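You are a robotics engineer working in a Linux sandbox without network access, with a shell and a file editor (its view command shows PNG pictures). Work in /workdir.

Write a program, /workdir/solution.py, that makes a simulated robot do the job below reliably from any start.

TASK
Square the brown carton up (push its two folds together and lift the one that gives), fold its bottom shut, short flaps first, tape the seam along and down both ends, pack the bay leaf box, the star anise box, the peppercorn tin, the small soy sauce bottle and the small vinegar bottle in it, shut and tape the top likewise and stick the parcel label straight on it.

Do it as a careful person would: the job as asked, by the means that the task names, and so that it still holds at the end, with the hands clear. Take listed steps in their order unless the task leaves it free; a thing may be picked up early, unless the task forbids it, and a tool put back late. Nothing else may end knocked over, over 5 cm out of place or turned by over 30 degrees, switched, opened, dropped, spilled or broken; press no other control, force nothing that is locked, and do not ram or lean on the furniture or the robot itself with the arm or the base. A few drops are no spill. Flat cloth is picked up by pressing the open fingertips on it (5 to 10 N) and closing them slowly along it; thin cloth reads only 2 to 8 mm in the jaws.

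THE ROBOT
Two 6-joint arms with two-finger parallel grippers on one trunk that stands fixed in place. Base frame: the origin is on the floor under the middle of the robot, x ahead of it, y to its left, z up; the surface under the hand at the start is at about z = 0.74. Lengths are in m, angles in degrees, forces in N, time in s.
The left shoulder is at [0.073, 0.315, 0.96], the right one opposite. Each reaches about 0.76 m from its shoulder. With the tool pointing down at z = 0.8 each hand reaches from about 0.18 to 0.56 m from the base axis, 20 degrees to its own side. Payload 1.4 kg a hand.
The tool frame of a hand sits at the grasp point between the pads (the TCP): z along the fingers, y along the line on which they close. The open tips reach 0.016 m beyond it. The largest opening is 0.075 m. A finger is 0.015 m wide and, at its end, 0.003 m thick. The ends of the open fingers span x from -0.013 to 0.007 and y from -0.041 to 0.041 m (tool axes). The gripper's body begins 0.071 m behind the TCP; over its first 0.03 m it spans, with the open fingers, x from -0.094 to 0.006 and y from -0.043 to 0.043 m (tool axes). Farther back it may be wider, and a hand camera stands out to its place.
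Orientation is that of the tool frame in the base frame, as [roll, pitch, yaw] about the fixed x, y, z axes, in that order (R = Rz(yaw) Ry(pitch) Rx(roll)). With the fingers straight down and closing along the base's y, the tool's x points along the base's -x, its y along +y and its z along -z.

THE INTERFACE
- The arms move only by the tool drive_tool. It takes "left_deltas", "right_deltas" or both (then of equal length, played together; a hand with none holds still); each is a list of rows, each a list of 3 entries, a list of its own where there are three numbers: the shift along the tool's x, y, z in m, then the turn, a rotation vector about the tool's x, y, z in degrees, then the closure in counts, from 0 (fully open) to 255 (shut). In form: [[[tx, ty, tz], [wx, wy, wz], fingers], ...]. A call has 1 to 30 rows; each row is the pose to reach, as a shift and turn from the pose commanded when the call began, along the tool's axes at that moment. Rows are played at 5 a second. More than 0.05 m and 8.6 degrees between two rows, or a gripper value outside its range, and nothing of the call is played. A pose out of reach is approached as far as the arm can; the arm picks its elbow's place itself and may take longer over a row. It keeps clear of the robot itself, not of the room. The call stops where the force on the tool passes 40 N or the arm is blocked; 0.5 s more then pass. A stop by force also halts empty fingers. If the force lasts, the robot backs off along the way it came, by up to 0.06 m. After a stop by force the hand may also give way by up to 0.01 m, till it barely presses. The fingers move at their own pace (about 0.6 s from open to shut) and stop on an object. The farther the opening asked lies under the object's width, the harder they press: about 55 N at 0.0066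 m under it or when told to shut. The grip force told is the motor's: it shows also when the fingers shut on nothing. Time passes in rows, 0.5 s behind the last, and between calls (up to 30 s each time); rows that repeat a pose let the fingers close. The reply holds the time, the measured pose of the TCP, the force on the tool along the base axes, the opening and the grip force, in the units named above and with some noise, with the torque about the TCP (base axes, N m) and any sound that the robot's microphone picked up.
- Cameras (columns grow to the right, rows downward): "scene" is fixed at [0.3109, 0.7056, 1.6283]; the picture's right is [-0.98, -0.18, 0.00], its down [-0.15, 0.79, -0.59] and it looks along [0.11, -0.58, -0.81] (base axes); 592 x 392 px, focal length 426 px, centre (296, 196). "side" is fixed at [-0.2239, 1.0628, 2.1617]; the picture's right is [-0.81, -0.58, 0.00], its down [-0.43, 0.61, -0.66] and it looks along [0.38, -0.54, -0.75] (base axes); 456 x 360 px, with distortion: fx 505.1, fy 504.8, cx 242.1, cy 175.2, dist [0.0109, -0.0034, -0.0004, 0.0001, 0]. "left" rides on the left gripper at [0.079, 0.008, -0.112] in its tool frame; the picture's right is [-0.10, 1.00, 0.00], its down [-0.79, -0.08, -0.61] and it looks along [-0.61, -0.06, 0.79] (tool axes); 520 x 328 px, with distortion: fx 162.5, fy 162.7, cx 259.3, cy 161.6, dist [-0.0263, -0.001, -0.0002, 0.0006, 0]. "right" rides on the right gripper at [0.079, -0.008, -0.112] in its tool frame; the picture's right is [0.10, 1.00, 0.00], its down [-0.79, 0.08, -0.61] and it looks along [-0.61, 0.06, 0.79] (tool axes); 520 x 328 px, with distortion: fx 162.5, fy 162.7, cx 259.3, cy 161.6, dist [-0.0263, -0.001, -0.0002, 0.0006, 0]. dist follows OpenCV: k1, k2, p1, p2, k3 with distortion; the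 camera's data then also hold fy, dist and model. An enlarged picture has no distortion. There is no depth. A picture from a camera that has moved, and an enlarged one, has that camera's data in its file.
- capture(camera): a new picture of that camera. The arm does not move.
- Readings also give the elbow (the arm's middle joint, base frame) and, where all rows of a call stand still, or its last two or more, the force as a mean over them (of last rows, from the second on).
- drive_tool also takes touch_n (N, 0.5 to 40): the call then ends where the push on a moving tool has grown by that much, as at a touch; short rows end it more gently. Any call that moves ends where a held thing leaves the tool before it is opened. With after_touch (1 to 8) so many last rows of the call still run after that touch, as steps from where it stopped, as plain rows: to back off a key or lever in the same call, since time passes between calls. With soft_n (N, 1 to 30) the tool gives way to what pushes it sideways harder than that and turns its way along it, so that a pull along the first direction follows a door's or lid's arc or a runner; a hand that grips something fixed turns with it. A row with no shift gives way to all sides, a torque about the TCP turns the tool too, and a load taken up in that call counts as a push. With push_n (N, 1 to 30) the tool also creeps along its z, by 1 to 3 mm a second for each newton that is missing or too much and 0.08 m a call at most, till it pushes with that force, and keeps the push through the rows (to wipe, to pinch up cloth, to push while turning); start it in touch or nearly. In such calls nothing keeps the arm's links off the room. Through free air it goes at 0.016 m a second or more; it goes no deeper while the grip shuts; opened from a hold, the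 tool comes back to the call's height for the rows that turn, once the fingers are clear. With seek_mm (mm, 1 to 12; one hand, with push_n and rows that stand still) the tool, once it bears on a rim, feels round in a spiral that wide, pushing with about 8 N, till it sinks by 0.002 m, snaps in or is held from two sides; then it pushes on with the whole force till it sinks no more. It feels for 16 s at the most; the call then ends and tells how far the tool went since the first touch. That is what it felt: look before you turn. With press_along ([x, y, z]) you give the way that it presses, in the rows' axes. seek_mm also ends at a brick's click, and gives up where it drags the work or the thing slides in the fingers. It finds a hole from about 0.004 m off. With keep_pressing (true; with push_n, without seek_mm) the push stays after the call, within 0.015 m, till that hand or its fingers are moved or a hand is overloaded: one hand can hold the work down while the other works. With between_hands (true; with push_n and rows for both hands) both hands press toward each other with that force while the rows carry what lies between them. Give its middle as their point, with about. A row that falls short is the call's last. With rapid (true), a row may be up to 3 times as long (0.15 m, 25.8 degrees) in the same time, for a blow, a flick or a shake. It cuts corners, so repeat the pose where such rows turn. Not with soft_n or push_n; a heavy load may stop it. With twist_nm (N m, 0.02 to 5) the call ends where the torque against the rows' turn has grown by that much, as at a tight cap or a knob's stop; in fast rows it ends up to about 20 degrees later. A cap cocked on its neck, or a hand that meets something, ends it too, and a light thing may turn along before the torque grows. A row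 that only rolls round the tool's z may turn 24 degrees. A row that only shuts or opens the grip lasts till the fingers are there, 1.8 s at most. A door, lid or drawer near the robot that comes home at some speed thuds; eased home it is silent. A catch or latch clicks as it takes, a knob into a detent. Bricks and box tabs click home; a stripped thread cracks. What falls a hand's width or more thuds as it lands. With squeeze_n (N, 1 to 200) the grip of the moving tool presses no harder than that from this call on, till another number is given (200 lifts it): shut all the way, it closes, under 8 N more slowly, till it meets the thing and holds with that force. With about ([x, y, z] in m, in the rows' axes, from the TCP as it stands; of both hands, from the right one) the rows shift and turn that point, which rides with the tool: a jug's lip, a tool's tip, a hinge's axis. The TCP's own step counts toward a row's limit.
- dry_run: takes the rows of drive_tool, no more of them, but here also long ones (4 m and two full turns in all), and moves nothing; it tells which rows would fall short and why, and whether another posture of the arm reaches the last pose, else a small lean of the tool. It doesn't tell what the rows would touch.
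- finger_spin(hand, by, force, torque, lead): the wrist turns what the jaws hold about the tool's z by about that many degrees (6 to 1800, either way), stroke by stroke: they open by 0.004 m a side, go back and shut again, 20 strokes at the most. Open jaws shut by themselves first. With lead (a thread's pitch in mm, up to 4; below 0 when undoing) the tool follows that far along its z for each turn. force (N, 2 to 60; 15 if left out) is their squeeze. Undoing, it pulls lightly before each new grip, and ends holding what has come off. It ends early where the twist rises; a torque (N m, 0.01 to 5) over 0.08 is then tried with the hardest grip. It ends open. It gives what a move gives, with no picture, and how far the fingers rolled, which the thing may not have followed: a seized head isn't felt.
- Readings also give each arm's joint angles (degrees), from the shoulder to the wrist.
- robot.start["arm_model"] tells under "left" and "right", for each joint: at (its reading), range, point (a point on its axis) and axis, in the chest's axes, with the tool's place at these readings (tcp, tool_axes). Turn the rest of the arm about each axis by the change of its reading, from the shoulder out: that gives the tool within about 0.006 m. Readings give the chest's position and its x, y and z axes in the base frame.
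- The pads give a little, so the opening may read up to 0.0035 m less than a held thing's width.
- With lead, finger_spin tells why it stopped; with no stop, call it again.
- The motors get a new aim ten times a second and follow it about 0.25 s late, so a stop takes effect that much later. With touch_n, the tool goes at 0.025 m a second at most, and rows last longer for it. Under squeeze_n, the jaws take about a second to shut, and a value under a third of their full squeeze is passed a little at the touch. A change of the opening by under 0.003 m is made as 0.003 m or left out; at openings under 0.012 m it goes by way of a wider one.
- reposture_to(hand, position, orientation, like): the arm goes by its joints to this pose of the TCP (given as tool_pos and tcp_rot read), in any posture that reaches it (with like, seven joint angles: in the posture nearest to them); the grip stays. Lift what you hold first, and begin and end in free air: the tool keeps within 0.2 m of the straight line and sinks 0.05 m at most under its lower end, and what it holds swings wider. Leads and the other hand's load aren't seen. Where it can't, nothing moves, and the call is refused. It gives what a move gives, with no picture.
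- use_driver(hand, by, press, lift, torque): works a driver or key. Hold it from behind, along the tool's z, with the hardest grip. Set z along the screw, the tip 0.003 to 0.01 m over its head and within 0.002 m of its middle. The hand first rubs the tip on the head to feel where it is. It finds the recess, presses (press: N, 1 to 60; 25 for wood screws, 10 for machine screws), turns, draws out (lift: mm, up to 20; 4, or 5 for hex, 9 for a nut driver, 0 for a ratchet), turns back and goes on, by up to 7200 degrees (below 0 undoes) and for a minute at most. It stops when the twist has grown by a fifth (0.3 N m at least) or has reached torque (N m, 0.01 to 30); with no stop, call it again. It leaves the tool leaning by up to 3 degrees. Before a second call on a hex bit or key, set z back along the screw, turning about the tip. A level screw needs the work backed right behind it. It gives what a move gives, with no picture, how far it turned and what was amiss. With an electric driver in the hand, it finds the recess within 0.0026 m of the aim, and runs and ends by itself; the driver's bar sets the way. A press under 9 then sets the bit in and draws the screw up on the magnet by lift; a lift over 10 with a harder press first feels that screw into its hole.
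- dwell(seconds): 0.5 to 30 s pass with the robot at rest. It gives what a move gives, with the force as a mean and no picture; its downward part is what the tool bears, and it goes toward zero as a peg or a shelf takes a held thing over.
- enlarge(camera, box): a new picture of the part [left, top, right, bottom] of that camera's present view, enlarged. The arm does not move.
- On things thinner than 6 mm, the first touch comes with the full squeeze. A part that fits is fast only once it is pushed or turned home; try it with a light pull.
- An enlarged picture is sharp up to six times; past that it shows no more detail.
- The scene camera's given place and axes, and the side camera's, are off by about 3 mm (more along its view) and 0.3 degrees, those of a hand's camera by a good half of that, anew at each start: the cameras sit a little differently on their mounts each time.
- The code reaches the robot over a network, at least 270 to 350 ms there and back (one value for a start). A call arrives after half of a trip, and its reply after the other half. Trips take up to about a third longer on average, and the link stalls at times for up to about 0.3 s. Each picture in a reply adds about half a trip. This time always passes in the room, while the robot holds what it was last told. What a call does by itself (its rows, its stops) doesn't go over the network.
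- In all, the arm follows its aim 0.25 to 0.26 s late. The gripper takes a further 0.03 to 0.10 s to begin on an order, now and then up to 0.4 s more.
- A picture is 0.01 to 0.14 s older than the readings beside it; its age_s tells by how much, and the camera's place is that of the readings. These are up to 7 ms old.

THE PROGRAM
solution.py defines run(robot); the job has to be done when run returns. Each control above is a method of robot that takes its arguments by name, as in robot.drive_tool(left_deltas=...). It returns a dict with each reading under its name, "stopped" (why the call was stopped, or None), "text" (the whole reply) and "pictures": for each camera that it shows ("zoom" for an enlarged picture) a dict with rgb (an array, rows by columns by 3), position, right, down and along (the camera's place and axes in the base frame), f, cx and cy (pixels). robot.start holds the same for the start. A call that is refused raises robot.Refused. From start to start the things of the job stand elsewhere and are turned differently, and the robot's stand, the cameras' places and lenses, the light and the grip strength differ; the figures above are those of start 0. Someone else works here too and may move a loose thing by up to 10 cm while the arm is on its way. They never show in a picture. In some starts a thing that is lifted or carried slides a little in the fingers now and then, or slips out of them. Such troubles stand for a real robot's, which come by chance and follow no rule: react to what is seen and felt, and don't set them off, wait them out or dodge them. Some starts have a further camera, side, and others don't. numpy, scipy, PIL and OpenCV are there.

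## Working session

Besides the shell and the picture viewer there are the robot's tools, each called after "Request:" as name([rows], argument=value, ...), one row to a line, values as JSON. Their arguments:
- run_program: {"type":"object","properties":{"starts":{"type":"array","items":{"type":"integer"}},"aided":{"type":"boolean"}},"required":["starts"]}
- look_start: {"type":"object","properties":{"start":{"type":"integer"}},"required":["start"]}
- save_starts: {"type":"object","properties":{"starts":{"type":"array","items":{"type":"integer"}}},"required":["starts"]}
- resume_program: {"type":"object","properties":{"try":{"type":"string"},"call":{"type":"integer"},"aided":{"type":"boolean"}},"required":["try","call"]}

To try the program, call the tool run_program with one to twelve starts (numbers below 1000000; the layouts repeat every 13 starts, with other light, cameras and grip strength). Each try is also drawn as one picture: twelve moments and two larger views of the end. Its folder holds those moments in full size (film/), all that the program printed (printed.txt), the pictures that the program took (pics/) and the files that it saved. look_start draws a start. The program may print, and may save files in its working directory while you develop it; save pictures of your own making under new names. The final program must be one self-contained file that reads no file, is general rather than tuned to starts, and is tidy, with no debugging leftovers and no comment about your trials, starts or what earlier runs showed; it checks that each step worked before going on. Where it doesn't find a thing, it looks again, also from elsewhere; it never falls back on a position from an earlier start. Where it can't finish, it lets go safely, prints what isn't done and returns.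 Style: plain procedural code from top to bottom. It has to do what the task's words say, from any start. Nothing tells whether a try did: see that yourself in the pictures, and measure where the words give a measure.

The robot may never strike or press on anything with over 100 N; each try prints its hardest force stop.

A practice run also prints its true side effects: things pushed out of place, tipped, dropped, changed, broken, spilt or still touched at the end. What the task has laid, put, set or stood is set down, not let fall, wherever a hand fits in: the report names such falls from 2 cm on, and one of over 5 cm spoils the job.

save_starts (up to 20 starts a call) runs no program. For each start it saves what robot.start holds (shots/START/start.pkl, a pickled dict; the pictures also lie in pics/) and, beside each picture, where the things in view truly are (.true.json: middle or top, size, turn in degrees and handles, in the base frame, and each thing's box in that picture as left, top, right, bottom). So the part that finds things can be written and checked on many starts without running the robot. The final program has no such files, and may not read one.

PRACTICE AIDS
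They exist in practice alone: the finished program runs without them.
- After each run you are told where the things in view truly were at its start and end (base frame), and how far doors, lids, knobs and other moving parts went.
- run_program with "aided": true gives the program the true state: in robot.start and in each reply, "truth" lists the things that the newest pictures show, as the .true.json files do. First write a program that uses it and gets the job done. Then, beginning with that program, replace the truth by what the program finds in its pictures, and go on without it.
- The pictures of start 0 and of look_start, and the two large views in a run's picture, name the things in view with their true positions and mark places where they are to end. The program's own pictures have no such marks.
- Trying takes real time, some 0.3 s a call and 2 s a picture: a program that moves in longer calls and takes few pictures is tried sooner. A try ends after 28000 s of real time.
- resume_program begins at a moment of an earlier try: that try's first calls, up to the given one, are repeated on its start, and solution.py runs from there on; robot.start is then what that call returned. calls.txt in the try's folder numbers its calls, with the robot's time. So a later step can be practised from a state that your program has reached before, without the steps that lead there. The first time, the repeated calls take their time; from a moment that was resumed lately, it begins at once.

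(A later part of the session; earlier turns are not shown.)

```bash
cd /workdir && cat new/n_label.py && cat new/l_turn.py
```

```text
# ---------------------------------------------------------------- the label

LABEL_BALLS = np.array([[x, y, -0.02 - y / 3, 0.02] for x in (-0.025, 0.025) for y in (-0.03, 0, 0.03)])
DABS = np.array([tip_at(NONE, leaning(way, tilt, roll)) for way in (0, 90, 180, 270) for tilt in (10, 20, 30) for roll in ((90, -90) if way % 180 else (0, 180))])
PRESSES = np.array([tip_at(0.03 * Y, leaning(way, tilt, roll)) for way in range(0, 360, 45) for tilt in (22, 38) for roll in range(0, 360, 90)])


def label_spot(turn):
    """The label's place in the carton's frame: in the middle of the near flap, along the seam."""
    return placed(-0.034, 0, TOP, turn)


def label_grip(skew, flip, tilt):
    """The tool's pose, in the label's frame, for pinching its free end."""
    return tip_at([0.025 * sin(skew), -0.045 - 0.004 * sin(skew) ** 2, 0], leaning(90 + skew, 90 - tilt, 90 * flip))


def label_options():
    """Ways to pinch the label on its feeder and to lay it, as (skew, flip, tilt, turn), with the room for each pinch."""
    options = np.array(list(itertools.product(range(-90, 91, 15), (1, -1), (8, 16, 24, 32, 40), (0, 180))))
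    T = S["things"]["label"] @ np.array([label_grip(*option[:3]) for option in options])
    return options, np.min([ease("right", one, room("label"), (), 0.03) for one in (T, backed(T, 0.05), moved(T, 0.06 * UP))], 0)


def laying(option, height=0.0):
    """The tool's pose over the carton; a pinch that is both skewed and tilted turns the label in the jaws, which is made up for."""
    skew, flip, tilt, turn = option
    twist = math.degrees((1 - cos(tilt)) / 2 * sin(2 * skew))
    return moved(label_spot(turn - twist) @ label_grip(skew, flip, 26), (height + 0.004) * UP)


def drawn_out(T, out, up):
    return moved(T, up * UP - out * unit(T[:3, 2] * (X + Y)))


def laying_ways(options):
    """The tool's poses, in the carton's frame, for laying the label, for coming to it and for leaving it."""
    return [np.array([drawn_out(laying(option), out, up) for option in options]) for out, up in ((0, 0), (0, 0.07), (0.04, 0.04))]


def holding(B, option):
    """The left hand's pose, in the carton's frame, for holding the label down while the right hand lets it go, and the room it has."""
    poses = label_spot(option[3]) @ PRESSES
    score = press_room(B, poses, room("carton"), np.vstack([outline("right", B @ T[0]) for T in laying_ways([option])]))
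    return poses[score.argmax()], score.max()


def label_flaws(options):
    return np.abs(options[:, 0]) / 500 + np.maximum(options[:, 2] - 20, 0) / 100


def sliding(B, then):
    return [B @ pose(PIVOT)] + line(B @ pose(PIVOT), then @ pose(PIVOT), 0.02, 5.0)


def labelling_place(B, nip_choice):
    """A place off the gun's home where the right hand can lay the label on the carton."""
    options, score = label_options()
    score = np.minimum(score, 0.7) - label_flaws(options)
    options = np.unique(options[score > score.max() - 0.1] * [1, 1, 0, 1], axis=0)
    ways = laying_ways(options)
    needs = [("right", T, 0.012, None) for T in ways]
    needs += [(hand, pose(PIVOT + 0.035 * SIDE[hand] * X) @ nip_choice[hand][0], WIDE, None) for hand in HANDS]

    def further(then):
        laid = np.min([ease("right", then @ T, room("carton"), (), 0.012) for T in ways], 0)
        laid = max(min(laid[k], holding(then, options[k])[1]) for k in np.argsort(-laid)[:3])
        return min(*[score.max() for score in nip_scores(nip_choice, sliding(B, then)).values()], laid, 0.75) - np.dot(apart(B, then), [0.25, 0.0008])

    return best_place(needs, ON_BOTTOM, np.arange(0, 141, 10), further, 0.025, avoid=[block(S["gun's home"], [-0.19, -0.08, -0.03], [0.16, 0.07, 0.1])])[0]


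def shift_carton():
    then = S["things"]["carton"] = carry(labelling_place, sliding)
    rest(*HANDS)
    find_carton()
    log("  shifted", truth_line("shifted"))  #dbg
    if not close(S["things"]["carton"], then, 0.03, 15):
        raise Trouble("the carton has not come along")


def label_on(T, least):
    """The label's pose if the half away from its free end lies flat near the pose T and shows that clearly, else None."""
    found, score = find(glance(T[:3, 3], 0.12), HALF_LABEL_PROBES, T[2, 3], T[:2, 3] - 0.04, T[:2, 3] + 0.04, yaw_of(T) + np.arange(-24, 25, 6), 0.008)
    log("  label on", mm((inv(T) @ found)[:2, 3]), round(yaw_of(inv(T) @ found), 1), round(score, 2), true_miss("label", found))  #dbg
    return found if score > least else None


def label_option():
    """The best way to pinch the label and to lay it on the carton where that stands."""
    B, (options, score) = S["things"]["carton"], label_options()
    for T in laying_ways(options):
        score = np.minimum(score, ease("right", B @ T, room("carton"), (), 0.012))
    few = np.argsort(label_flaws(options) - np.minimum(score, 0.7))[:12]
    options, score = options[few], np.minimum(score[few], [holding(B, option)[1] for option in options[few]])
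    k = (np.minimum(score, 0.7) - label_flaws(options)).argmax()
    log("  label grip", options[k], score[k].round(2))  #dbg
    return options[k]


def take_label():
    """Pinches the label's free end and peels it off the feeder; returns how it is pinched."""
    S["things"].setdefault("label", S["things"]["feeder"])
    for _ in range(5):
        option = label_option()
        grip = label_grip(*option[:3])
        travel("right", backed(S["things"]["label"] @ grip, 0.055), room(), 0.03)
        stayed = look_again("label", ["right"])
        L = S["things"]["feeder"] = S["things"]["label"]
        if not stayed:
            continue
        go("right", backed(L @ grip, 0.035), step=0.012)
        settle("right", backed(L @ grip, 0.035), 3)
        go("right", told("right") @ pose([0, 0, 0.035]), step=0.01)
        settle("right", L @ grip, 3)
        jaws("right", 0.0, squeeze_n=40)
        go("right", *[moved(told("right"), up * UP - back * L[:3, 1]) for up, back in ((0.02, 0.008), (0.09, 0.02))], step=0.008)
        S["load"]["right"] = carried(inv(grip), LABEL_BALLS)
        travel("right", S["things"]["carton"] @ laying(option, 0.085), room("label"))
        if label_on(L, 0.45) is None:
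            S["things"].pop("label")
            return option
        S["load"]["right"] = None
    raise Trouble("the label could not be taken")


def lay_label(option):
    """Lowers the label on its spot and shifts it there until it lies straight; the left hand holds it down while the right one lets go."""
    if not find_carton(()):
        travel("right", S["things"]["carton"] @ laying(option, 0.085), room())
    B = aimed = S["things"]["carton"]
    for height in (0.085, 0.06, 0.04, 0.025, 0.012, 0.004, 0.0):
        servo({"right": effort(B @ laying(option, height))})
    spot = S["label spot"] = label_spot(option[3])
    S["load"]["right"], hold = None, holding(B, option)[0]
    travel("left", moved(B @ hold, 0.05 * UP), room(), 0.0)
    shot("laid", "left")  #dbg
    for _ in range(2):
        lies = label_on(B @ spot, 0.8)
        if lies is None or close(lies, B @ spot, 0.016, 5):
            break
        aimed = B @ spot @ inv(lies) @ aimed
        for height in (0.015, 0.015, 0.004, 0.0):
            servo({"right": effort(aimed @ laying(option, height))})
        with contextlib.suppress(Trouble):
            find_carton(())
        B = S["things"]["carton"]
    press_down(B @ hold, 9)
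    jaws("right", 0.012)
    go("right", drawn_out(told("right"), 0.028, 0), drawn_out(told("right"), 0.04, 0.04), step=0.006)
    shot("let go", "left")  #dbg
    go("left", here("left"), moved(here("left"), 0.05 * UP), step=0.015)


def put_label():
    if "label spot" not in S:
        lay_label(take_label())


def press_label():
    """Presses the label on with the fingertips, from its middle outward; rubbing would drag the carton."""
    L = S["things"]["carton"] @ S["label spot"]
    corners = [L @ pose([x, y, z]) @ DABS for x in (-0.026, 0.026) for y in (-0.05, 0.05) for z in (0, 0.05)]
    score = np.array([np.min([ease(hand, T, room("carton")) for T in corners], 0) for hand in HANDS])
    h, k = np.unravel_index(score.argmax(), score.shape)
    hand, dab = HANDS[h], DABS[k]
    log("  dab", hand, k, score[h, k].round(2))  #dbg
    rest(OTHER[hand])
    travel(hand, L @ pose(0.045 * UP) @ dab, room(), 0.0)
    for x in (0, 0.026, -0.026):
        for y in (0, 0.016, 0.033, 0.049, -0.016, -0.033, -0.049):
            over, down = L @ pose([x, y, 0.01]) @ dab, L @ pose([x, y, 0]) @ dab
            servo({hand: effort(over)}, 0.02)
            play({hand: [moved(T, S["trim"][hand]) for T in [down] + [pushing(hand, down, -7 * UP)] * 3 + [over]]})
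    go(hand, moved(told(hand), 0.04 * UP))
    rest(hand)
    find_carton()
    lies = label_on(S["things"]["carton"] @ S["label spot"], 0.4)
    shot("labelled", "scene", radius=0.14)  #dbg
    if lies is None or apart(lies, S["things"]["carton"] @ S["label spot"])[1] > 8:
        raise Trouble("the label does not lie straight on the carton")


# ---------------------------------------------------------------- turning the carton over

PIVOT, HEEL = np.array([0.0, 0.078, HALF[2] - 0.018]), np.array([0.0, 0.003 - HALF[1], -ON_FLAPS])
REACH = np.linalg.norm(PIVOT - HEEL)
ON_END = pose([0, 0, END - ON_FLAPS], rot(X, 90))
END_GRIPS = np.array([flap_grip(*option) for option in long_flap_grips(("far", "near"), range(-40, 41, 10), 0.02)])


def nips(hand):
    """Tool poses, in a level frame on the axis that the carton swings about, with a corner of the lower pad on a long wall and the other finger above it."""
    s, poses, corners, own = SIDE[hand], [], [], hand_balls(WIDE)
    swept = [block(pose(NONE, rot(X, angle)) @ pose(-PIVOT), [-ON_SIDE, -END, -ON_FLAPS], [ON_SIDE, END, TOP]) for angle in range(0, 91, 15)]
    for skew, tilt, roll in itertools.product((-45, -30, -15, 15, 30, 45), (50, 60, 70), (-105, -90, -75, 75, 90, 105)):
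        R = leaning(90 + 90 * s + skew, tilt, roll)
        corner = TIP + [-0.01 * s * np.sign(R[0, 0]), -WIDE / 2 * np.sign(R[2, 1]), 0]
        T = tip_at(s * ON_SIDE * X, R, corner)
        if WIDE * abs(R[2, 1]) > 0.056 and abs(R[0, 0]) > 0.24 and (gaps(apply(T, own[:, :3]), swept) - own[:, 3])[own[:, 2] < -0.03].min() > 0.011:
            poses.append(T)
            corners.append(corner)
    return np.array(poses), np.array(corners)


def swing(B, then):
    """The way of that level frame, for a carton that stands at B and is to lie on its end where it would stand at then."""
    first, heel = B @ pose(PIVOT), apply(then @ ON_END, HEEL) * (X + Y) + TABLE * UP
    arc = [pose(heel + REACH * (cos(a) * UP - sin(a) * then[:3, 1]), then[:3, :3]) for a in np.linspace(0, math.degrees(math.acos((PIVOT[1] + END - 0.004) / REACH)), 7)]
    top = moved(first, (TABLE + REACH + 0.012 - first[2, 3]) * UP)
    return [first] + line(first, top, 0.02) + line(top, moved(arc[0], 0.012 * UP), 0.03, 8.0) + arc[1:]


def upturned(B):
    return B @ pose(NONE, rot(X, 180))


def tumble(B, W, n):
    """Poses of the carton, just clear of the table, from lying on an end to standing at W."""
    corners = np.array(list(itertools.product([0], [-END, END], [-ON_BOTTOM, ON_FLAPS])))
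    path = []
    for s in np.linspace(0, 1, n):
        R = rot(UP, s * wrap(yaw_of(W) - yaw_of(B))) @ B[:3, :3] @ rot(X, 90 * s)
        path.append(pose([*(B[:2, 3] + s * (W[:2, 3] - B[:2, 3])), TABLE + 0.015 - (corners @ R[2]).min()], R))
    return path


def end_grip(B, W, there):
    """The room, the hand, the number of its grip and the landing for standing the carton up from its end."""
    flaws = 2 * np.abs(END_GRIPS[:, 1, 3]) - 0.2 * np.abs(END_GRIPS[:, 2, 2])
    return best_tipping(B, room_for(B, END_GRIPS, room("carton")), W, there, flaws, lambda T, k: np.array(tumble(B, T, 13)) @ END_GRIPS[k])


def nip_options(B):
    """For each hand the nips that it has room for on the carton standing at B: their poses, their corners and that room."""
    blocks, options = room("carton"), {}
    for hand in HANDS:
        poses, corners = nips(hand)
        score = np.min([ease(hand, B @ pose(PIVOT + shift) @ poses, blocks, (), WIDE) for shift in (0.035 * SIDE[hand] * X, NONE, 0.1 * UP)], 0)
        options[hand] = [v[score > min(0.5, score.max() - 0.1)] for v in (poses, corners, score)]
    return options


def nip_scores(options, way):
    blocks = room("carton")
    return {hand: np.min([first] + [ease(hand, T @ poses, blocks, (), WIDE) for T in way[::-3][:4] + [way[-1] @ pose(0.035 * SIDE[hand] * X)]], 0)
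            for hand, (poses, _, first) in options.items()}


def carry(goal, way_of):
    """Nips the standing carton high up between two pads, takes it along way_of(where it stands, the place that goal chooses) and returns that place."""
    for _ in range(4):
        B = S["things"]["carton"]
        options = nip_options(B)
        then = goal(B, options)
        grips = {hand: [v[score.argmax()] for v in options[hand][:2]] for hand, score in nip_scores(options, way_of(B, then)).items()}
        log("  nip room", [score.max().round(2) for score in nip_scores(options, way_of(B, then)).values()])  #dbg
        for hand, (T, _) in grips.items():
            travel(hand, B @ pose(PIVOT + 0.035 * SIDE[hand] * X + 0.01 * UP) @ T, room(), WIDE)
        if find_carton():
            break
    way = way_of(S["things"]["carton"], then)

    def nip(F, force, off=0.0):
        out = {hand: SIDE[hand] * F[:3, 0] for hand in HANDS}
        misses = servo({hand: effort(moved(F @ T, off * out[hand]), -force * out[hand], np.cross(F[:3, :3] @ T[:3, :3] @ corner, -force * out[hand]), out[hand] * (force > 0), corner)
                        for hand, (T, corner) in grips.items()}, 0.012)
        if max(np.abs(m).max() for m in misses.values()) > 0.012: log("  nip", mm(F[:3, 3]), force, *[mm(m @ F[:3, :3]) for m in misses.values()])  #dbg

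    for force, off in ((0, 0.02), (0, 0.01), (0, 0.006), (3, 0), (8, 0)):
        nip(way[0], force, off)
    for F in way[1:]:
        nip(F, 8)
    for force, off in ((3, 0), (0, 0.01), (0, 0.035)):
        nip(way[-1], force, off)
    return then


def end_place(B, options, W, there):
    """Where the carton that stands at B is best laid on its end."""
    def further(then):
        score, _, _, landing = end_grip(upturned(then @ ON_END), W, there)
        fuss = np.add(apart(B, then), apart(then, landing)) @ [0.25, 0.0008]
        return min(*[score.max() for score in nip_scores(options, swing(B, then)).values()], score, 0.75) - fuss

    needs, places = [(hand, inv(B) @ swing(B, B)[-1] @ options[hand][0], WIDE, None) for hand in HANDS], []
    for hand, score in zip(HANDS, there.max(0)):
        ends = backed(upturned(ON_END) @ END_GRIPS[score > min(0.7, score.max() - 0.05)][::3], 0.06)
        places.append(best_place([(hand, ends, 0.045, None)] + needs, ON_FLAPS, np.arange(30, 131, 10), further, 0.025))
    log("  end place", round(max(place[1] for place in places), 2))  #dbg
    return max(places, key=lambda place: place[1])[0]


def lay_on_end(W, there):
    """Lifts the carton so that it swings between the two pads, and lowers it onto its right end."""
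    then = carry(lambda B, options: end_place(B, options, W, there), swing)
    S["things"]["carton"] = then
    expect(upturned(then @ ON_END), OPEN, SHUT)
    find_carton()
    if stands():
        raise Trouble("the carton has not swung onto its end")


def stand_from_end(W, there):
    """Pinches a long flap of the carton that lies on its end, and stands it on its bottom."""
    score, hand, k, landing = end_grip(S["things"]["carton"], W, there)
    log("  end grip", hand, round(score, 2), mm(END_GRIPS[k, :3, 3]), END_GRIPS[k, :3, 2], mm(landing[:2, 3]), round(yaw_of(landing)))  #dbg
    rest(OTHER[hand])
    pinch({hand: END_GRIPS[k]}, 55)
    way = tumble(S["things"]["carton"], landing, 25)
    expect(landing, OPEN, SHUT)
    play({hand: [T @ END_GRIPS[k] for T in way]})
    go(hand, moved(landing @ END_GRIPS[k], -0.003 * UP), step=0.004)
    let_flaps_go([hand], 0.03)
    find_carton()
    log("  stood", truth_line("stood"))  #dbg
    if not stands():
        raise Trouble("the carton has fallen back")


def turn_over():
    W, there = landings(ON_BOTTOM, END_GRIPS)
    if S["upper"] == SHUT:
        lay_on_end(W, there)
    if not stands():
        stand_from_end(W, there)
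    slide_to(packing_place())
    let_flaps_go(HANDS, 0.03)
```

View /workdir/runs/107_start81/film.png

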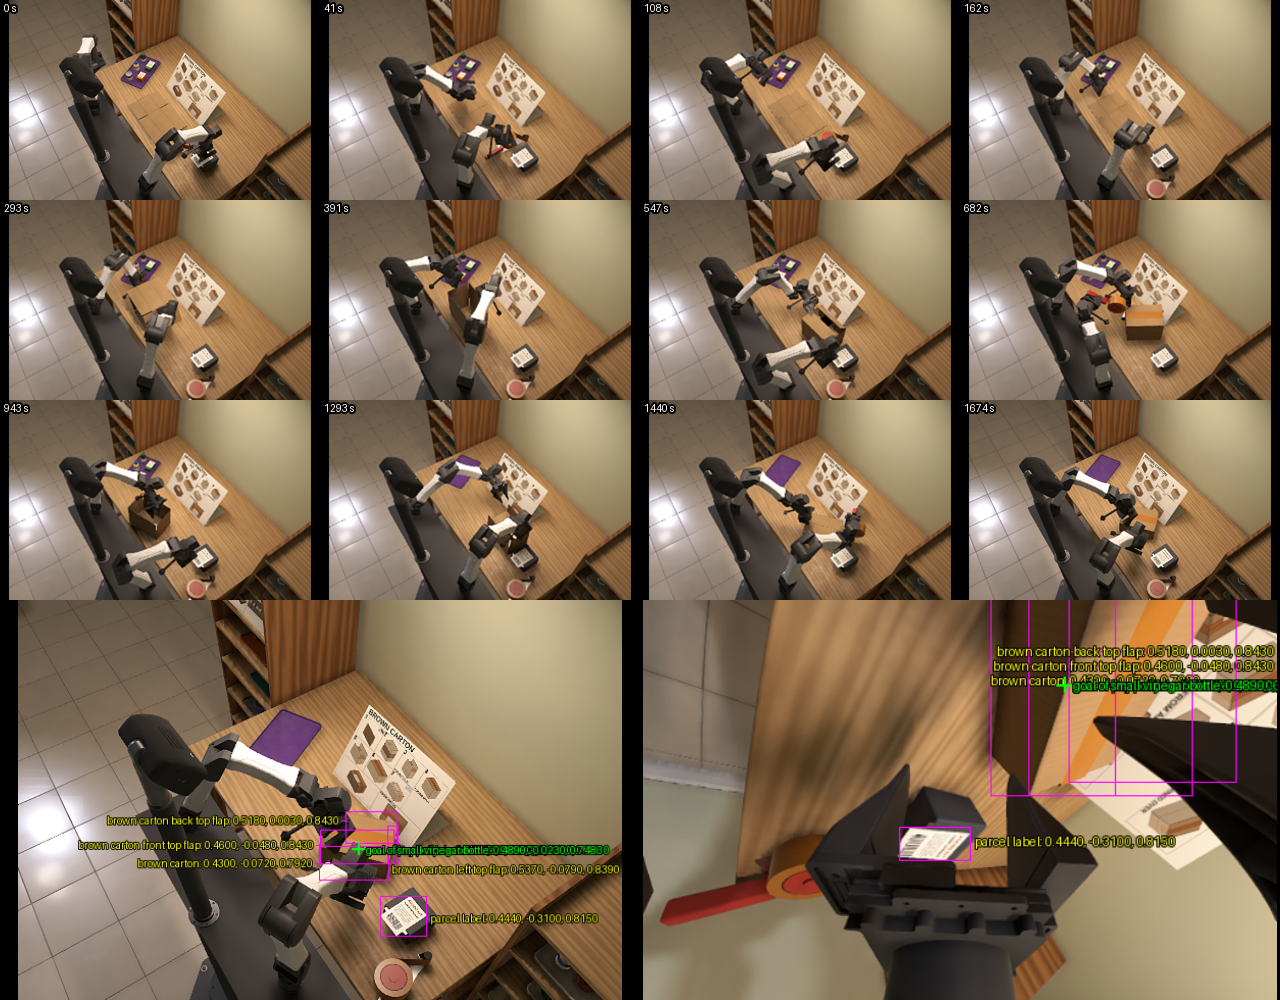

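```bash
cd /workdir && for r in runs/107_start* runs/106_start* runs/105_start* runs/104_start*; do [ -f $r/log.txt ] || continue; echo "== $r"; awk '/CHECK 9 /{f=1;next} /CHECK 10 /{f=0} f' $r/log.txt | grep -E "^ *(place|nip|carton|shifted|FAILED)" | cut -c1-150 | head -9; done 2>/dev/null | head -150
```

```text
== runs/107_start75
place [0.44 0.04] 100 score 0.65
nip room [np.float64(0.74), np.float64(0.86)]
carton [475 -151] moved [-1 0] 0 0.25/0.32/397 miss [-3 -2] 0
carton [444 30] moved [4 -10] 5 0.31/0.43/476 miss [-3 -3] -0
shifted c=[447 34 748] y=-85 t=90 rw=90 B: T:r93,f90,b90
== runs/107_start76
place [0.465 0.04 ] 100 score 0.66
nip room [np.float64(0.78), np.float64(0.76)]
carton [477 -141] moved [-2 -1] 0 0.25/0.25/246 miss [-2 -2] 0
nip [388 26 824] 0 [-1 4 -5] [4 0 -13]
carton [468 38] moved [3 -2] 2 0.28/0.43/432 miss [-2 -1] 1
shifted c=[470 39 748] y=-83 t=90 rw=90 B:b90 T:r96,b90
== runs/107_start77
place [0.465 -0.035] 90 score 0.68
nip room [np.float64(0.81), np.float64(0.82)]
carton [476 -160] moved [0 -3] 0 0.22/0.26/232 miss [3 -1] 1
carton [464 -32] moved [-1 3] 3 0.23/0.31/343 miss [2 3] 0
shifted c=[462 -35 748] y=267 t=90 rw=89 B:f90 T:r93,f90
== runs/107_start81
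place [0.44 0.04] 90 score 0.67
nip room [np.float64(0.74), np.float64(0.84)]
carton [470 -83] moved [-2 3] 0 0.32/0.37/392 miss [-2 -1] -0
nip [383 17 824] 8 [-26 19 1] [26 -8 15]
nip [378 23 824] 8 [-28 8 4] [28 -2 3]
nip [372 28 824] 8 [-28 1 3] [28 0 1]
nip [367 34 824] 8 [-26 -2 3] [28 0 2]
nip [362 40 824] 8 [-26 -3 3] [30 0 3]
nip [362 40 824] 3 [-15 -8 -5] [25 -1 0]
== runs/107_start82
place [0.44 0.065] 80 score 0.67
nip room [np.float64(0.88), np.float64(0.77)]
carton [442 -124] moved [-2 1] 1 0.25/0.29/261 miss [-1 -2] 0
carton [443 57] moved [3 -8] 5 0.23/0.37/237 miss [2 2] -1
shifted c=[442 56 748] y=256 t=90 rw=90 B:b90 T:r92,f90,b90
== runs/107_start86
place [0.44 0.115] 80 score 0.66
nip room [np.float64(0.89), np.float64(0.9)]
carton [463 -111] moved [-2 2] 0 0.25/0.33/282 miss [-3 -2] 0
carton [441 109] moved [1 -6] 2 0.24/0.31/403 miss [0 -3] -0
shifted c=[441 112 748] y=258 t=90 rw=90 B:b90 T:l90,r97,f90,b90
== runs/107_start88
place [0.44 0.065] 90 score 0.66
nip room [np.float64(0.83), np.float64(0.88)]
carton [458 -154] moved [-1 -1] 0 0.26/0.33/368 miss [-1 -1] 0
carton [450 48] moved [10 -17] 8 0.32/0.43/487 miss [1 -4] -0
shifted c=[449 51 748] y=262 t=90 rw=90 B: T:r94,f90,b90
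== runs/107_start89
place [0.465 0.04 ] 100 score 0.66
nip room [np.float64(0.78), np.float64(0.76)]
carton [471 -145] moved [-2 -1] 0 0.27/0.26/235 miss [-1 0] 0
carton [473 29] moved [8 -11] 7 0.27/0.41/349 miss [0 -2] 1
shifted c=[474 31 748] y=-88 t=90 rw=90 B: T:r96,f90,b90
== runs/107_start90
place [0.465 -0.035] 90 score 0.68
nip room [np.float64(0.83), np.float64(0.78)]
carton [462 -159] moved [-1 -1] 0 0.26/0.36/371 miss [-3 -1] -0
carton [466 -37] moved [1 -2] 4 0.23/0.33/442 miss [-1 1] -1
shifted c=[467 -37 748] y=267 t=90 rw=91 B:f90 T:r90,f90
== runs/107_start99
place [0.365 0.19 ] 40 score 0.34
nip room [np.float64(0.64), np.float64(0.42)]
carton [459 -92] moved [-2 1] 0 0.23/0.27/295 miss [-2 -3] 0
nip [315 250 824] 0 [1 4 -1] [3 -2 -20]
carton [369 191] moved [4 1] 2 0.29/0.37/234 miss [0 -2] 0
shifted c=[369 194 748] y=218 t=90 rw=90 B:b90 T:l90,r95,f90,b90
== runs/106_start2
== runs/106_start4
== runs/106_start47
== runs/106_start63
== runs/105_start2
== runs/105_start4
== runs/105_start47
== runs/105_start63
== runs/104_start65
place [0.49 -0.06] 90 score 0.69
nip room [np.float64(0.89), np.float64(0.84)]
carton [475 -141] moved [-4 -3] 0 0.24/0.38/217 miss [-3 2] -0
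carton [494 -64] moved [4 -4] 3 0.28/0.38/312 miss [-1 5] 1
shifted c=[494 -69 748] y=266 t=90 rw=90 B:f90 T:r96,f90,b90
== runs/104_start66
place [0.49 -0.035] 90 score 0.68
nip room [np.float64(0.81), np.float64(0.78)]
carton [469 -155] moved [-1 -1] 0 0.19/0.44/196 miss [-2 -2] -1
carton [500 -50] moved [10 -15] 9 0.24/1.00/231 miss [1 1] -0
shifted c=[499 -52 748] y=261 t=90 rw=90 B:f90 T:r96,f90,b90
== runs/104_start67
place [0.515 -0.01 ] 120 score 0.66
nip room [np.float64(0.8), np.float64(0.82)]
carton [530 -149] moved [-4 3] 0 0.21/0.23/248 miss [-5 5] -1
carton [523 -13] moved [8 -3] 4 0.30/0.36/284 miss [-2 4] -0
shifted c=[525 -17 748] y=-64 t=90 rw=90 B: T:r94,f90,b90
== runs/104_start68
place [0.44 0.065] 90 score 0.67
nip room [np.float64(0.78), np.float64(0.84)]
carton [471 -80] moved [0 0] 1 0.30/0.33/252 miss [-2 -1] -0
carton [440 60] moved [0 -5] 4 0.30/0.36/457 miss [-1 -3] -1
shifted c=[440 63 748] y=267 t=90 rw=90 B:b90 T:r91,f90,b90
== runs/104_start69
== runs/104_start70
place [0.44 -0.11] 100 score 0.61
nip room [np.float64(0.85), np.float64(0.69)]
carton [452 -149] moved [-3 3] 0 0.28/0.40/412 miss [-2 1] 0
carton [444 -120] moved [4 -10] 3 0.28/0.40/432 miss [0 0] -0
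shifted c=[444 -120 748] y=-83 t=90 rw=90 B:r90,f90 T:r94,f90,b90
== runs/104_start71
place [0.44 0.04] 90 score 0.64
nip room [np.float64(0.75), np.float64(0.87)]
carton [457 -146] moved [0 0] 1 0.24/0.31/337 miss [2 -6] -1
carton [452 22] moved [12 -18] 10 0.29/0.40/448 miss [4 -5] -0
shifted c=[447 27 748] y=260 t=90 rw=90 B: T:r96,f90,b90
== runs/104_start72
place [0.44 -0.01] 90 score 0.58
nip room [np.float64(0.77), np.float64(0.66)]
carton [437 -142] moved [-2 -1] 0 0.23/0.30/274 miss [1 -1] 0
carton [438 -10] moved [-2 0] 0 0.27/0.37/402 miss [-2 1] 0
shifted c=[439 -11 748] y=270 t=90 rw=89 B: T:r92,f90,b90
== runs/104_start73
== runs/104_start74
place [0.49 0.015] 90 score 0.61
nip room [np.float64(0.8), np.float64(0.97)]
carton [518 -153] moved [-1 0] 0 0.30/0.39/343 miss [-1 0] 0
carton [497 5] moved [7 -10] 6 0.33/0.39/342 miss [2 1] -0
shifted c=[495 3 748] y=264 t=90 rw=90 B: T:r96,f90,b90
```

```bash
cd /workdir && cat new/g_room.py new/f_shapes.py
```

```text
# ---------------------------------------------------------------- the room

TABLE_LENGTH = 1.3
SHAPES = {"board": ([-0.212, 0, -0.1], [0.212, 0.305, 0.003]), "feeder": ([-0.06, -0.028, -0.075], [0.06, 0.085, -0.001]),
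          "label": ([-0.038, -0.057, -0.002], [0.038, 0, 0]), "tray": ([-0.094, -0.154, -0.012], [0.094, 0.154, 0]),
          **{name: (-good["size"] / 2, good["size"] / 2) for name, good in GOODS.items()}}


def known_blocks(*but):
    """Blocks that fill the things on the table, except for those named; a flap's name leaves out that flap."""
    things = {name: T for name, T in S["things"].items() if name not in but}
    blocks = [block(things[name], *corners) for name, corners in SHAPES.items() if name in things]
    if "gun" in things:
        blocks += gun_blocks(things["gun"])
    if "carton" in things:
        blocks += carton_blocks(things["carton"], S["upper"], S["lower"], but) if S["upper"] else [block(things["carton"], [-0.127, -0.26, 0], [0.127, 0.11, 0.008])]
    return blocks


def room(*but):
    """Blocks for the table, for what stands at its two ends and for the things on it."""
    near, right = S["edges"]
    return [block(pose(), [near, -1.2, 0.6], [1.2, 1.2, TABLE]), block(pose(), [near + 0.1, right - 0.06, 0], [1.2, -2, 2]),
            block(pose(), [near + 0.1, right + TABLE_LENGTH + 0.03, 0], [1.2, 2, 2])] + known_blocks(*but)


def glance(place, radius=0.2, hands=HANDS):
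    """Pictures of a place from the fixed cameras and from those hands that see it."""
    pictures = [look(camera, place, radius) for camera in S["whole"]]
    for hand in hands:
        lens = here(hand) @ pose(LENS)
        if unit(place - lens[:3, 3]) @ lens[:3, :3] @ [-0.61, 0, 0.79] > 0.55:
            pictures.append(look(hand))
    return pictures


def without(picture, blocks):
    """A picture in which some blocks, and whatever is in line with them, count as hidden."""
    sight, grid = picture["sight"].copy(), np.array(list(itertools.product(np.linspace(-1, 1, 7), repeat=3)))
    for back, half in blocks:
        places = apply(inv(back), grid * (half + 0.003))
        places = places[(places - picture["T"][:3, 3]) @ picture["T"][:3, 2] > 0.02]
        if len(places):
            cv2.fillConvexPoly(sight, cv2.convexHull(project(picture, places)[0].astype(np.int32)), 0)
    return dict(picture, sight=sight, colours=colours(picture))


def over_table(picture):
    """A picture in which whatever is seen against the floor or the shelf counts as hidden."""
    spots = on_level(picture, np.indices(picture["sight"].shape)[::-1].transpose(1, 2, 0), TABLE)
    return dict(picture, sight=picture["sight"] * ((spots[..., 0] > S["edges"][0] + 0.01) & (spots[..., 1] < S["edges"][1] + TABLE_LENGTH - 0.01)))


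def find_good(name, pictures, low, high, step, any_way):
    """The pose and the score of one of the goods, standing or lying as it last did; with any_way a round one may do either."""
    good, old, pictures = GOODS[name], S["things"].get(name), [over_table(picture) for picture in pictures]
    floor = TABLE + 0.004 * (np.abs(apply(inv(S["things"]["tray"]), [*(low + high) / 2, TABLE])[:2]) < (0.085, 0.145)).all()
    low, high = np.maximum(low, (S["edges"][0] + 0.025, -1)), np.minimum(high, (1, S["edges"][1] + TABLE_LENGTH - 0.025))

    def fit(toppled):
        yaws, z = [0] if good["round"] and not toppled else np.arange(-180, 180, 15), floor + good["size"][0 if toppled else 2] / 2
        return find(pictures, good["probes"], z, low, high, yaws, step / (1 + (len(yaws) == 1)), pose(NONE, rot(X, 90 * toppled)), None if any_way else old)

    fits = map(fit, (False, True) if any_way and good["round"] else [old is not None and old[2, 2] < 0.9])
    return max(fits, key=lambda found: sum(colour_match(picture, good["probes"], found[0][None])[0] for picture in pictures))


def search(name, pictures, near=None, within=0.13, step=0.012, any_way=False):
    """A thing's pose and whether it shows clearly; it is sought near a place if one is given."""
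    low, high = ((0.25, -0.7), (0.8, 0.75)) if near is None else (near[:2] - within, near[:2] + within)
    pictures = [without(picture, known_blocks(name, "feeder" if name == "label" else "tray")) for picture in pictures]
    if name == "carton":
        T, score = find_flat(pictures, np.maximum(low, (0.3, -0.15)), np.minimum(high, (0.66, 0.4)), S["things"].get(name))
    elif name == "board":
        T, score = find(pictures, BOARD_PROBES, TABLE + 0.005, (0.52, -0.3), (0.85, 0.25), np.arange(-18, 19, 6), 1.5 * step, BOARD)
    elif name == "gun":
        T, score = find(pictures, GUN_PROBES, GUN_LYING, low, high, np.arange(-180, 180, 12), 1.5 * step)
    elif name == "label":
        T, score = find(pictures, np.vstack([LABEL_PROBES, weighed(FEEDER_PROBES, 0.5)]), TABLE + 0.075, low, high, np.arange(-140, -39, 10), 1.3 * step)
    elif name == "tray":
        T, score = find(pictures, TRAY_PROBES, TABLE + 0.012, np.maximum(low, (0.3, 0)), high, np.arange(0, 180, 7.5), step)
    else:
        T, score = find_good(name, pictures, low, high, step, any_way)
    log("  seen", name, T[:3, 3], round(yaw_of(T)), round(score, 2), true_miss(name, T), D.pop("pooled", ""))  #dbg
    search_seen(name, pictures, T, score)  #dbg
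    return T, score > 0.4


def find_all(pictures):
    things, S["edges"] = {}, table_edges(pictures)
    S["things"] = things
    for name in ["carton", "board", "gun", "label", "tray", *sorted(GOODS, key=lambda name: "tin" in name)]:
        near = things["tray"][:3, 3] if name in GOODS else None
        T, clear = search(name, pictures, near, 0.15)
        if not clear:
            T, clear = search(name, glance(T[:3, 3], 0.3) + pictures, near, 0.2, 0.008)
        if not clear:
            raise Trouble(f"the {name} is not to be seen")
        things[name] = T
    things["feeder"] = things["label"]


def survey():
    open_cameras()
    pictures, rows = measure_arms()
    S.update(survey=([{key: picture[key] for key in ("camera", "given", "read")} for picture in pictures], rows), upper=None, lower=None)
    for hand in HANDS:
        travel(hand, rest_pose(hand), [block(pose(), [0.2, -1, 0.6], [1.2, 1, 0.85])])
    pictures += [look(camera, np.array([0.48, y, TABLE]), 0.22) for camera in S["whole"] for y in (-0.35, 0.0, 0.4)] + [look(hand) for hand in HANDS]
    find_all(pictures)
    record("survey", pictures)  #dbg


def lookout(hand, place, facing=UP):
    """A free pose from which a hand's camera sees a place well, from the side that the place faces."""
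    T = forward(ARM[hand], np.random.default_rng(0).uniform([-55, -25, 50, -10, 30, -100], [55, 60, 140, 75, 150, 100], (6000, 6)))[0]
    to = place - T[:, :3, 3] - T[:, :3, :3] @ LENS
    view = np.minimum((unit(to) * (T[:, :3, :3] @ [-0.2, 0, 0.98])).sum(1), 0.85) + np.minimum(-unit(to) @ facing, 0.65) - 2 * np.abs(np.linalg.norm(to, axis=1) - 0.27)
    few = np.argsort(-view)[:600]
    score = ease(hand, T[few], room(), other_arm(hand), width(hand), S["load"][hand], 0.06, 0.0)
    return T[few][(2 * np.minimum(score, 0.7) + view[few]).argmax()]


def look_out(hands, place):
    """Sends some hands to where they see a place well; returns where they came from."""
    stations = {hand: told(hand) for hand in reversed(list(hands))}
    for hand in hands:
        travel(hand, lookout(hand, place), room())
    return stations


def has_stayed(name, T, stations):
    """Notes a thing's new pose and tells whether it is about the old one; if so, hands that went to look return to their stations."""
    S["things"][name], stayed = T, close(S["things"][name], T, 0.02, 11)
    for hand in stations if stayed else ():
        travel(hand, stations[hand], room())
    return stayed


def look_again(name, hands=HANDS):
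    """Finds a thing anew near where it was last seen, at need from elsewhere; tells whether it has stayed there."""
    place, pictures = S["things"][name][:3, 3], []
    for k, (radius, within, step) in enumerate(((0.25 if name == "carton" else 0.2, 0.13, 0.012), (0.33, 0.13, 0.008), (0.3, 0.25, 0.009))):
        stations = look_out(hands if k == 2 else (), place)
        pictures = pictures * (k < 2) + glance(place, radius, hands)
        T, clear = search(name, pictures, place, within, step)
        if clear:
            S["last seen in"] = pictures
            return has_stayed(name, T, stations)
    raise Trouble(f"the {name} is not to be seen")


# ---------------------------------------------------------------- the shapes of carton and tape gun

HALF = np.array([0.075, 0.11, 0.049])
CARD, FLAP, SHORT_FLAP = 0.0035, 0.0775, 0.0765
FLAPS = {"left": Y, "right": -Y, "far": X, "near": -X}
OPEN = dict.fromkeys(FLAPS, 0.0)
SHUT = dict.fromkeys(FLAPS, 90.0)
ON_FLAPS, ON_SIDE, ON_BOTTOM = HALF[2] + FLAP, HALF[0] + CARD, HALF[2] + CARD
TOP, END, TAPE = HALF[2] + CARD, HALF[1] + CARD, 0.048


def flap_frame(name, angle, end=1):
    """A frame on a flap's hinge, in the carton's frame: x along the hinge, y out of the flap's outer face, z toward its free edge."""
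    out, up = FLAPS[name], end * UP
    z, y = cos(angle) * up - sin(angle) * out, cos(angle) * out + sin(angle) * up
    return pose(out * HALF + up * (HALF[2] - CARD * (name in HANDS)), np.column_stack([np.cross(y, z), y, z]))


def panels(upper, lower):
    """The walls and flaps of the squared carton, by name, each as a frame and two corners."""
    parts = {}
    for name in FLAPS:
        wide, long, inset = (HALF[0], SHORT_FLAP, CARD) if name in HANDS else (HALF[1], FLAP, 0)
        parts[name + " wall"] = flap_frame(name, 0), [-wide, 0, 2 * (inset - HALF[2])], [wide, CARD, 0]
        parts[name] = flap_frame(name, upper[name]), [0.003 - wide, 0, 0], [wide - 0.003, CARD, long]
        parts[name + " below"] = flap_frame(name, lower[name], -1), [0.003 - wide, 0, 0], [wide - 0.003, CARD, long]
    return parts


def carton_blocks(B, upper, lower, but=()):
    return [block(B @ F, low, high) for name, (F, low, high) in panels(upper, lower).items() if name not in but]


def flap_grip(name, angle, along, slant, flip, deep, tilt=0.0):
    """The tool's pose, in the carton's frame, for pinching a flap with fingers that slant along its free edge."""
    R = rot(X, -tilt) @ aim([-sin(slant), 0, -cos(slant)], flip * Y)
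    return flap_frame(name, angle) @ pose([along, CARD / 2, FLAP - deep], R)


def tipped(xy, yaw, tip, lift=0.0):
    """The carton resting on the table, from lying with its upper flaps toward the robot (tip 0) to standing (tip 90)."""
    return pose([*xy, TABLE + ON_FLAPS * sin(tip) + ON_SIDE * cos(tip) + lift], rot(UP, yaw) @ rot(Y, tip - 90))


ROLLER, ROLLER_RADIUS = np.array([0.1415, -0.0505, 0.0]), 0.012
GUN_WEIGHT, GUN_MIDDLE, GUN_LYING = 4.0, np.array([0.02, 0.0, 0.0]), TABLE + 0.029
GUN_BALLS = np.vstack([beads([-0.14, -0.017, 0], [-0.04, -0.017, 0], 0.017), [[*(HUB + 0.027 * rot(UP, a)[0]), 0.029] for a in range(0, 360, 60)],
                       beads(ROLLER - 0.017 * UP, ROLLER + 0.017 * UP, ROLLER_RADIUS, n=3), beads([0.105, -0.025, -0.011], [0.105, -0.025, 0.011], 0.018, n=2)])
HANDLE = np.array([-0.066, -0.017, -0.003])
CARRYING = np.array([pose(HANDLE, leaning(0, lean, roll)) for roll, leans in ((0, (30, 20, 10, 40, 0, -10)), (180, (10, 0, 20, -10, -20))) for lean in leans])
WORKING = pose(HANDLE, leaning(0, 10, 180))


def gun_blocks(G):
    return [block(G, [-0.1535, -0.028, -0.018], [-0.026, -0.006, 0.018]), block(G, [-0.03, -0.045, -0.029], [0.092, 0.063, 0.029]),
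            block(G, [0.09, -0.063, -0.029], [0.154, -0.01, 0.029])]


def rolling(y, z, slope):
    """The gun, in the carton's frame, with its roller over the seam at y and z and its handle rising at a slope toward +y."""
    R = rot(UP, -90) @ rot(Y, slope) @ rot(X, 90)
    return pose([0, y, z] - R @ ROLLER, R)
```

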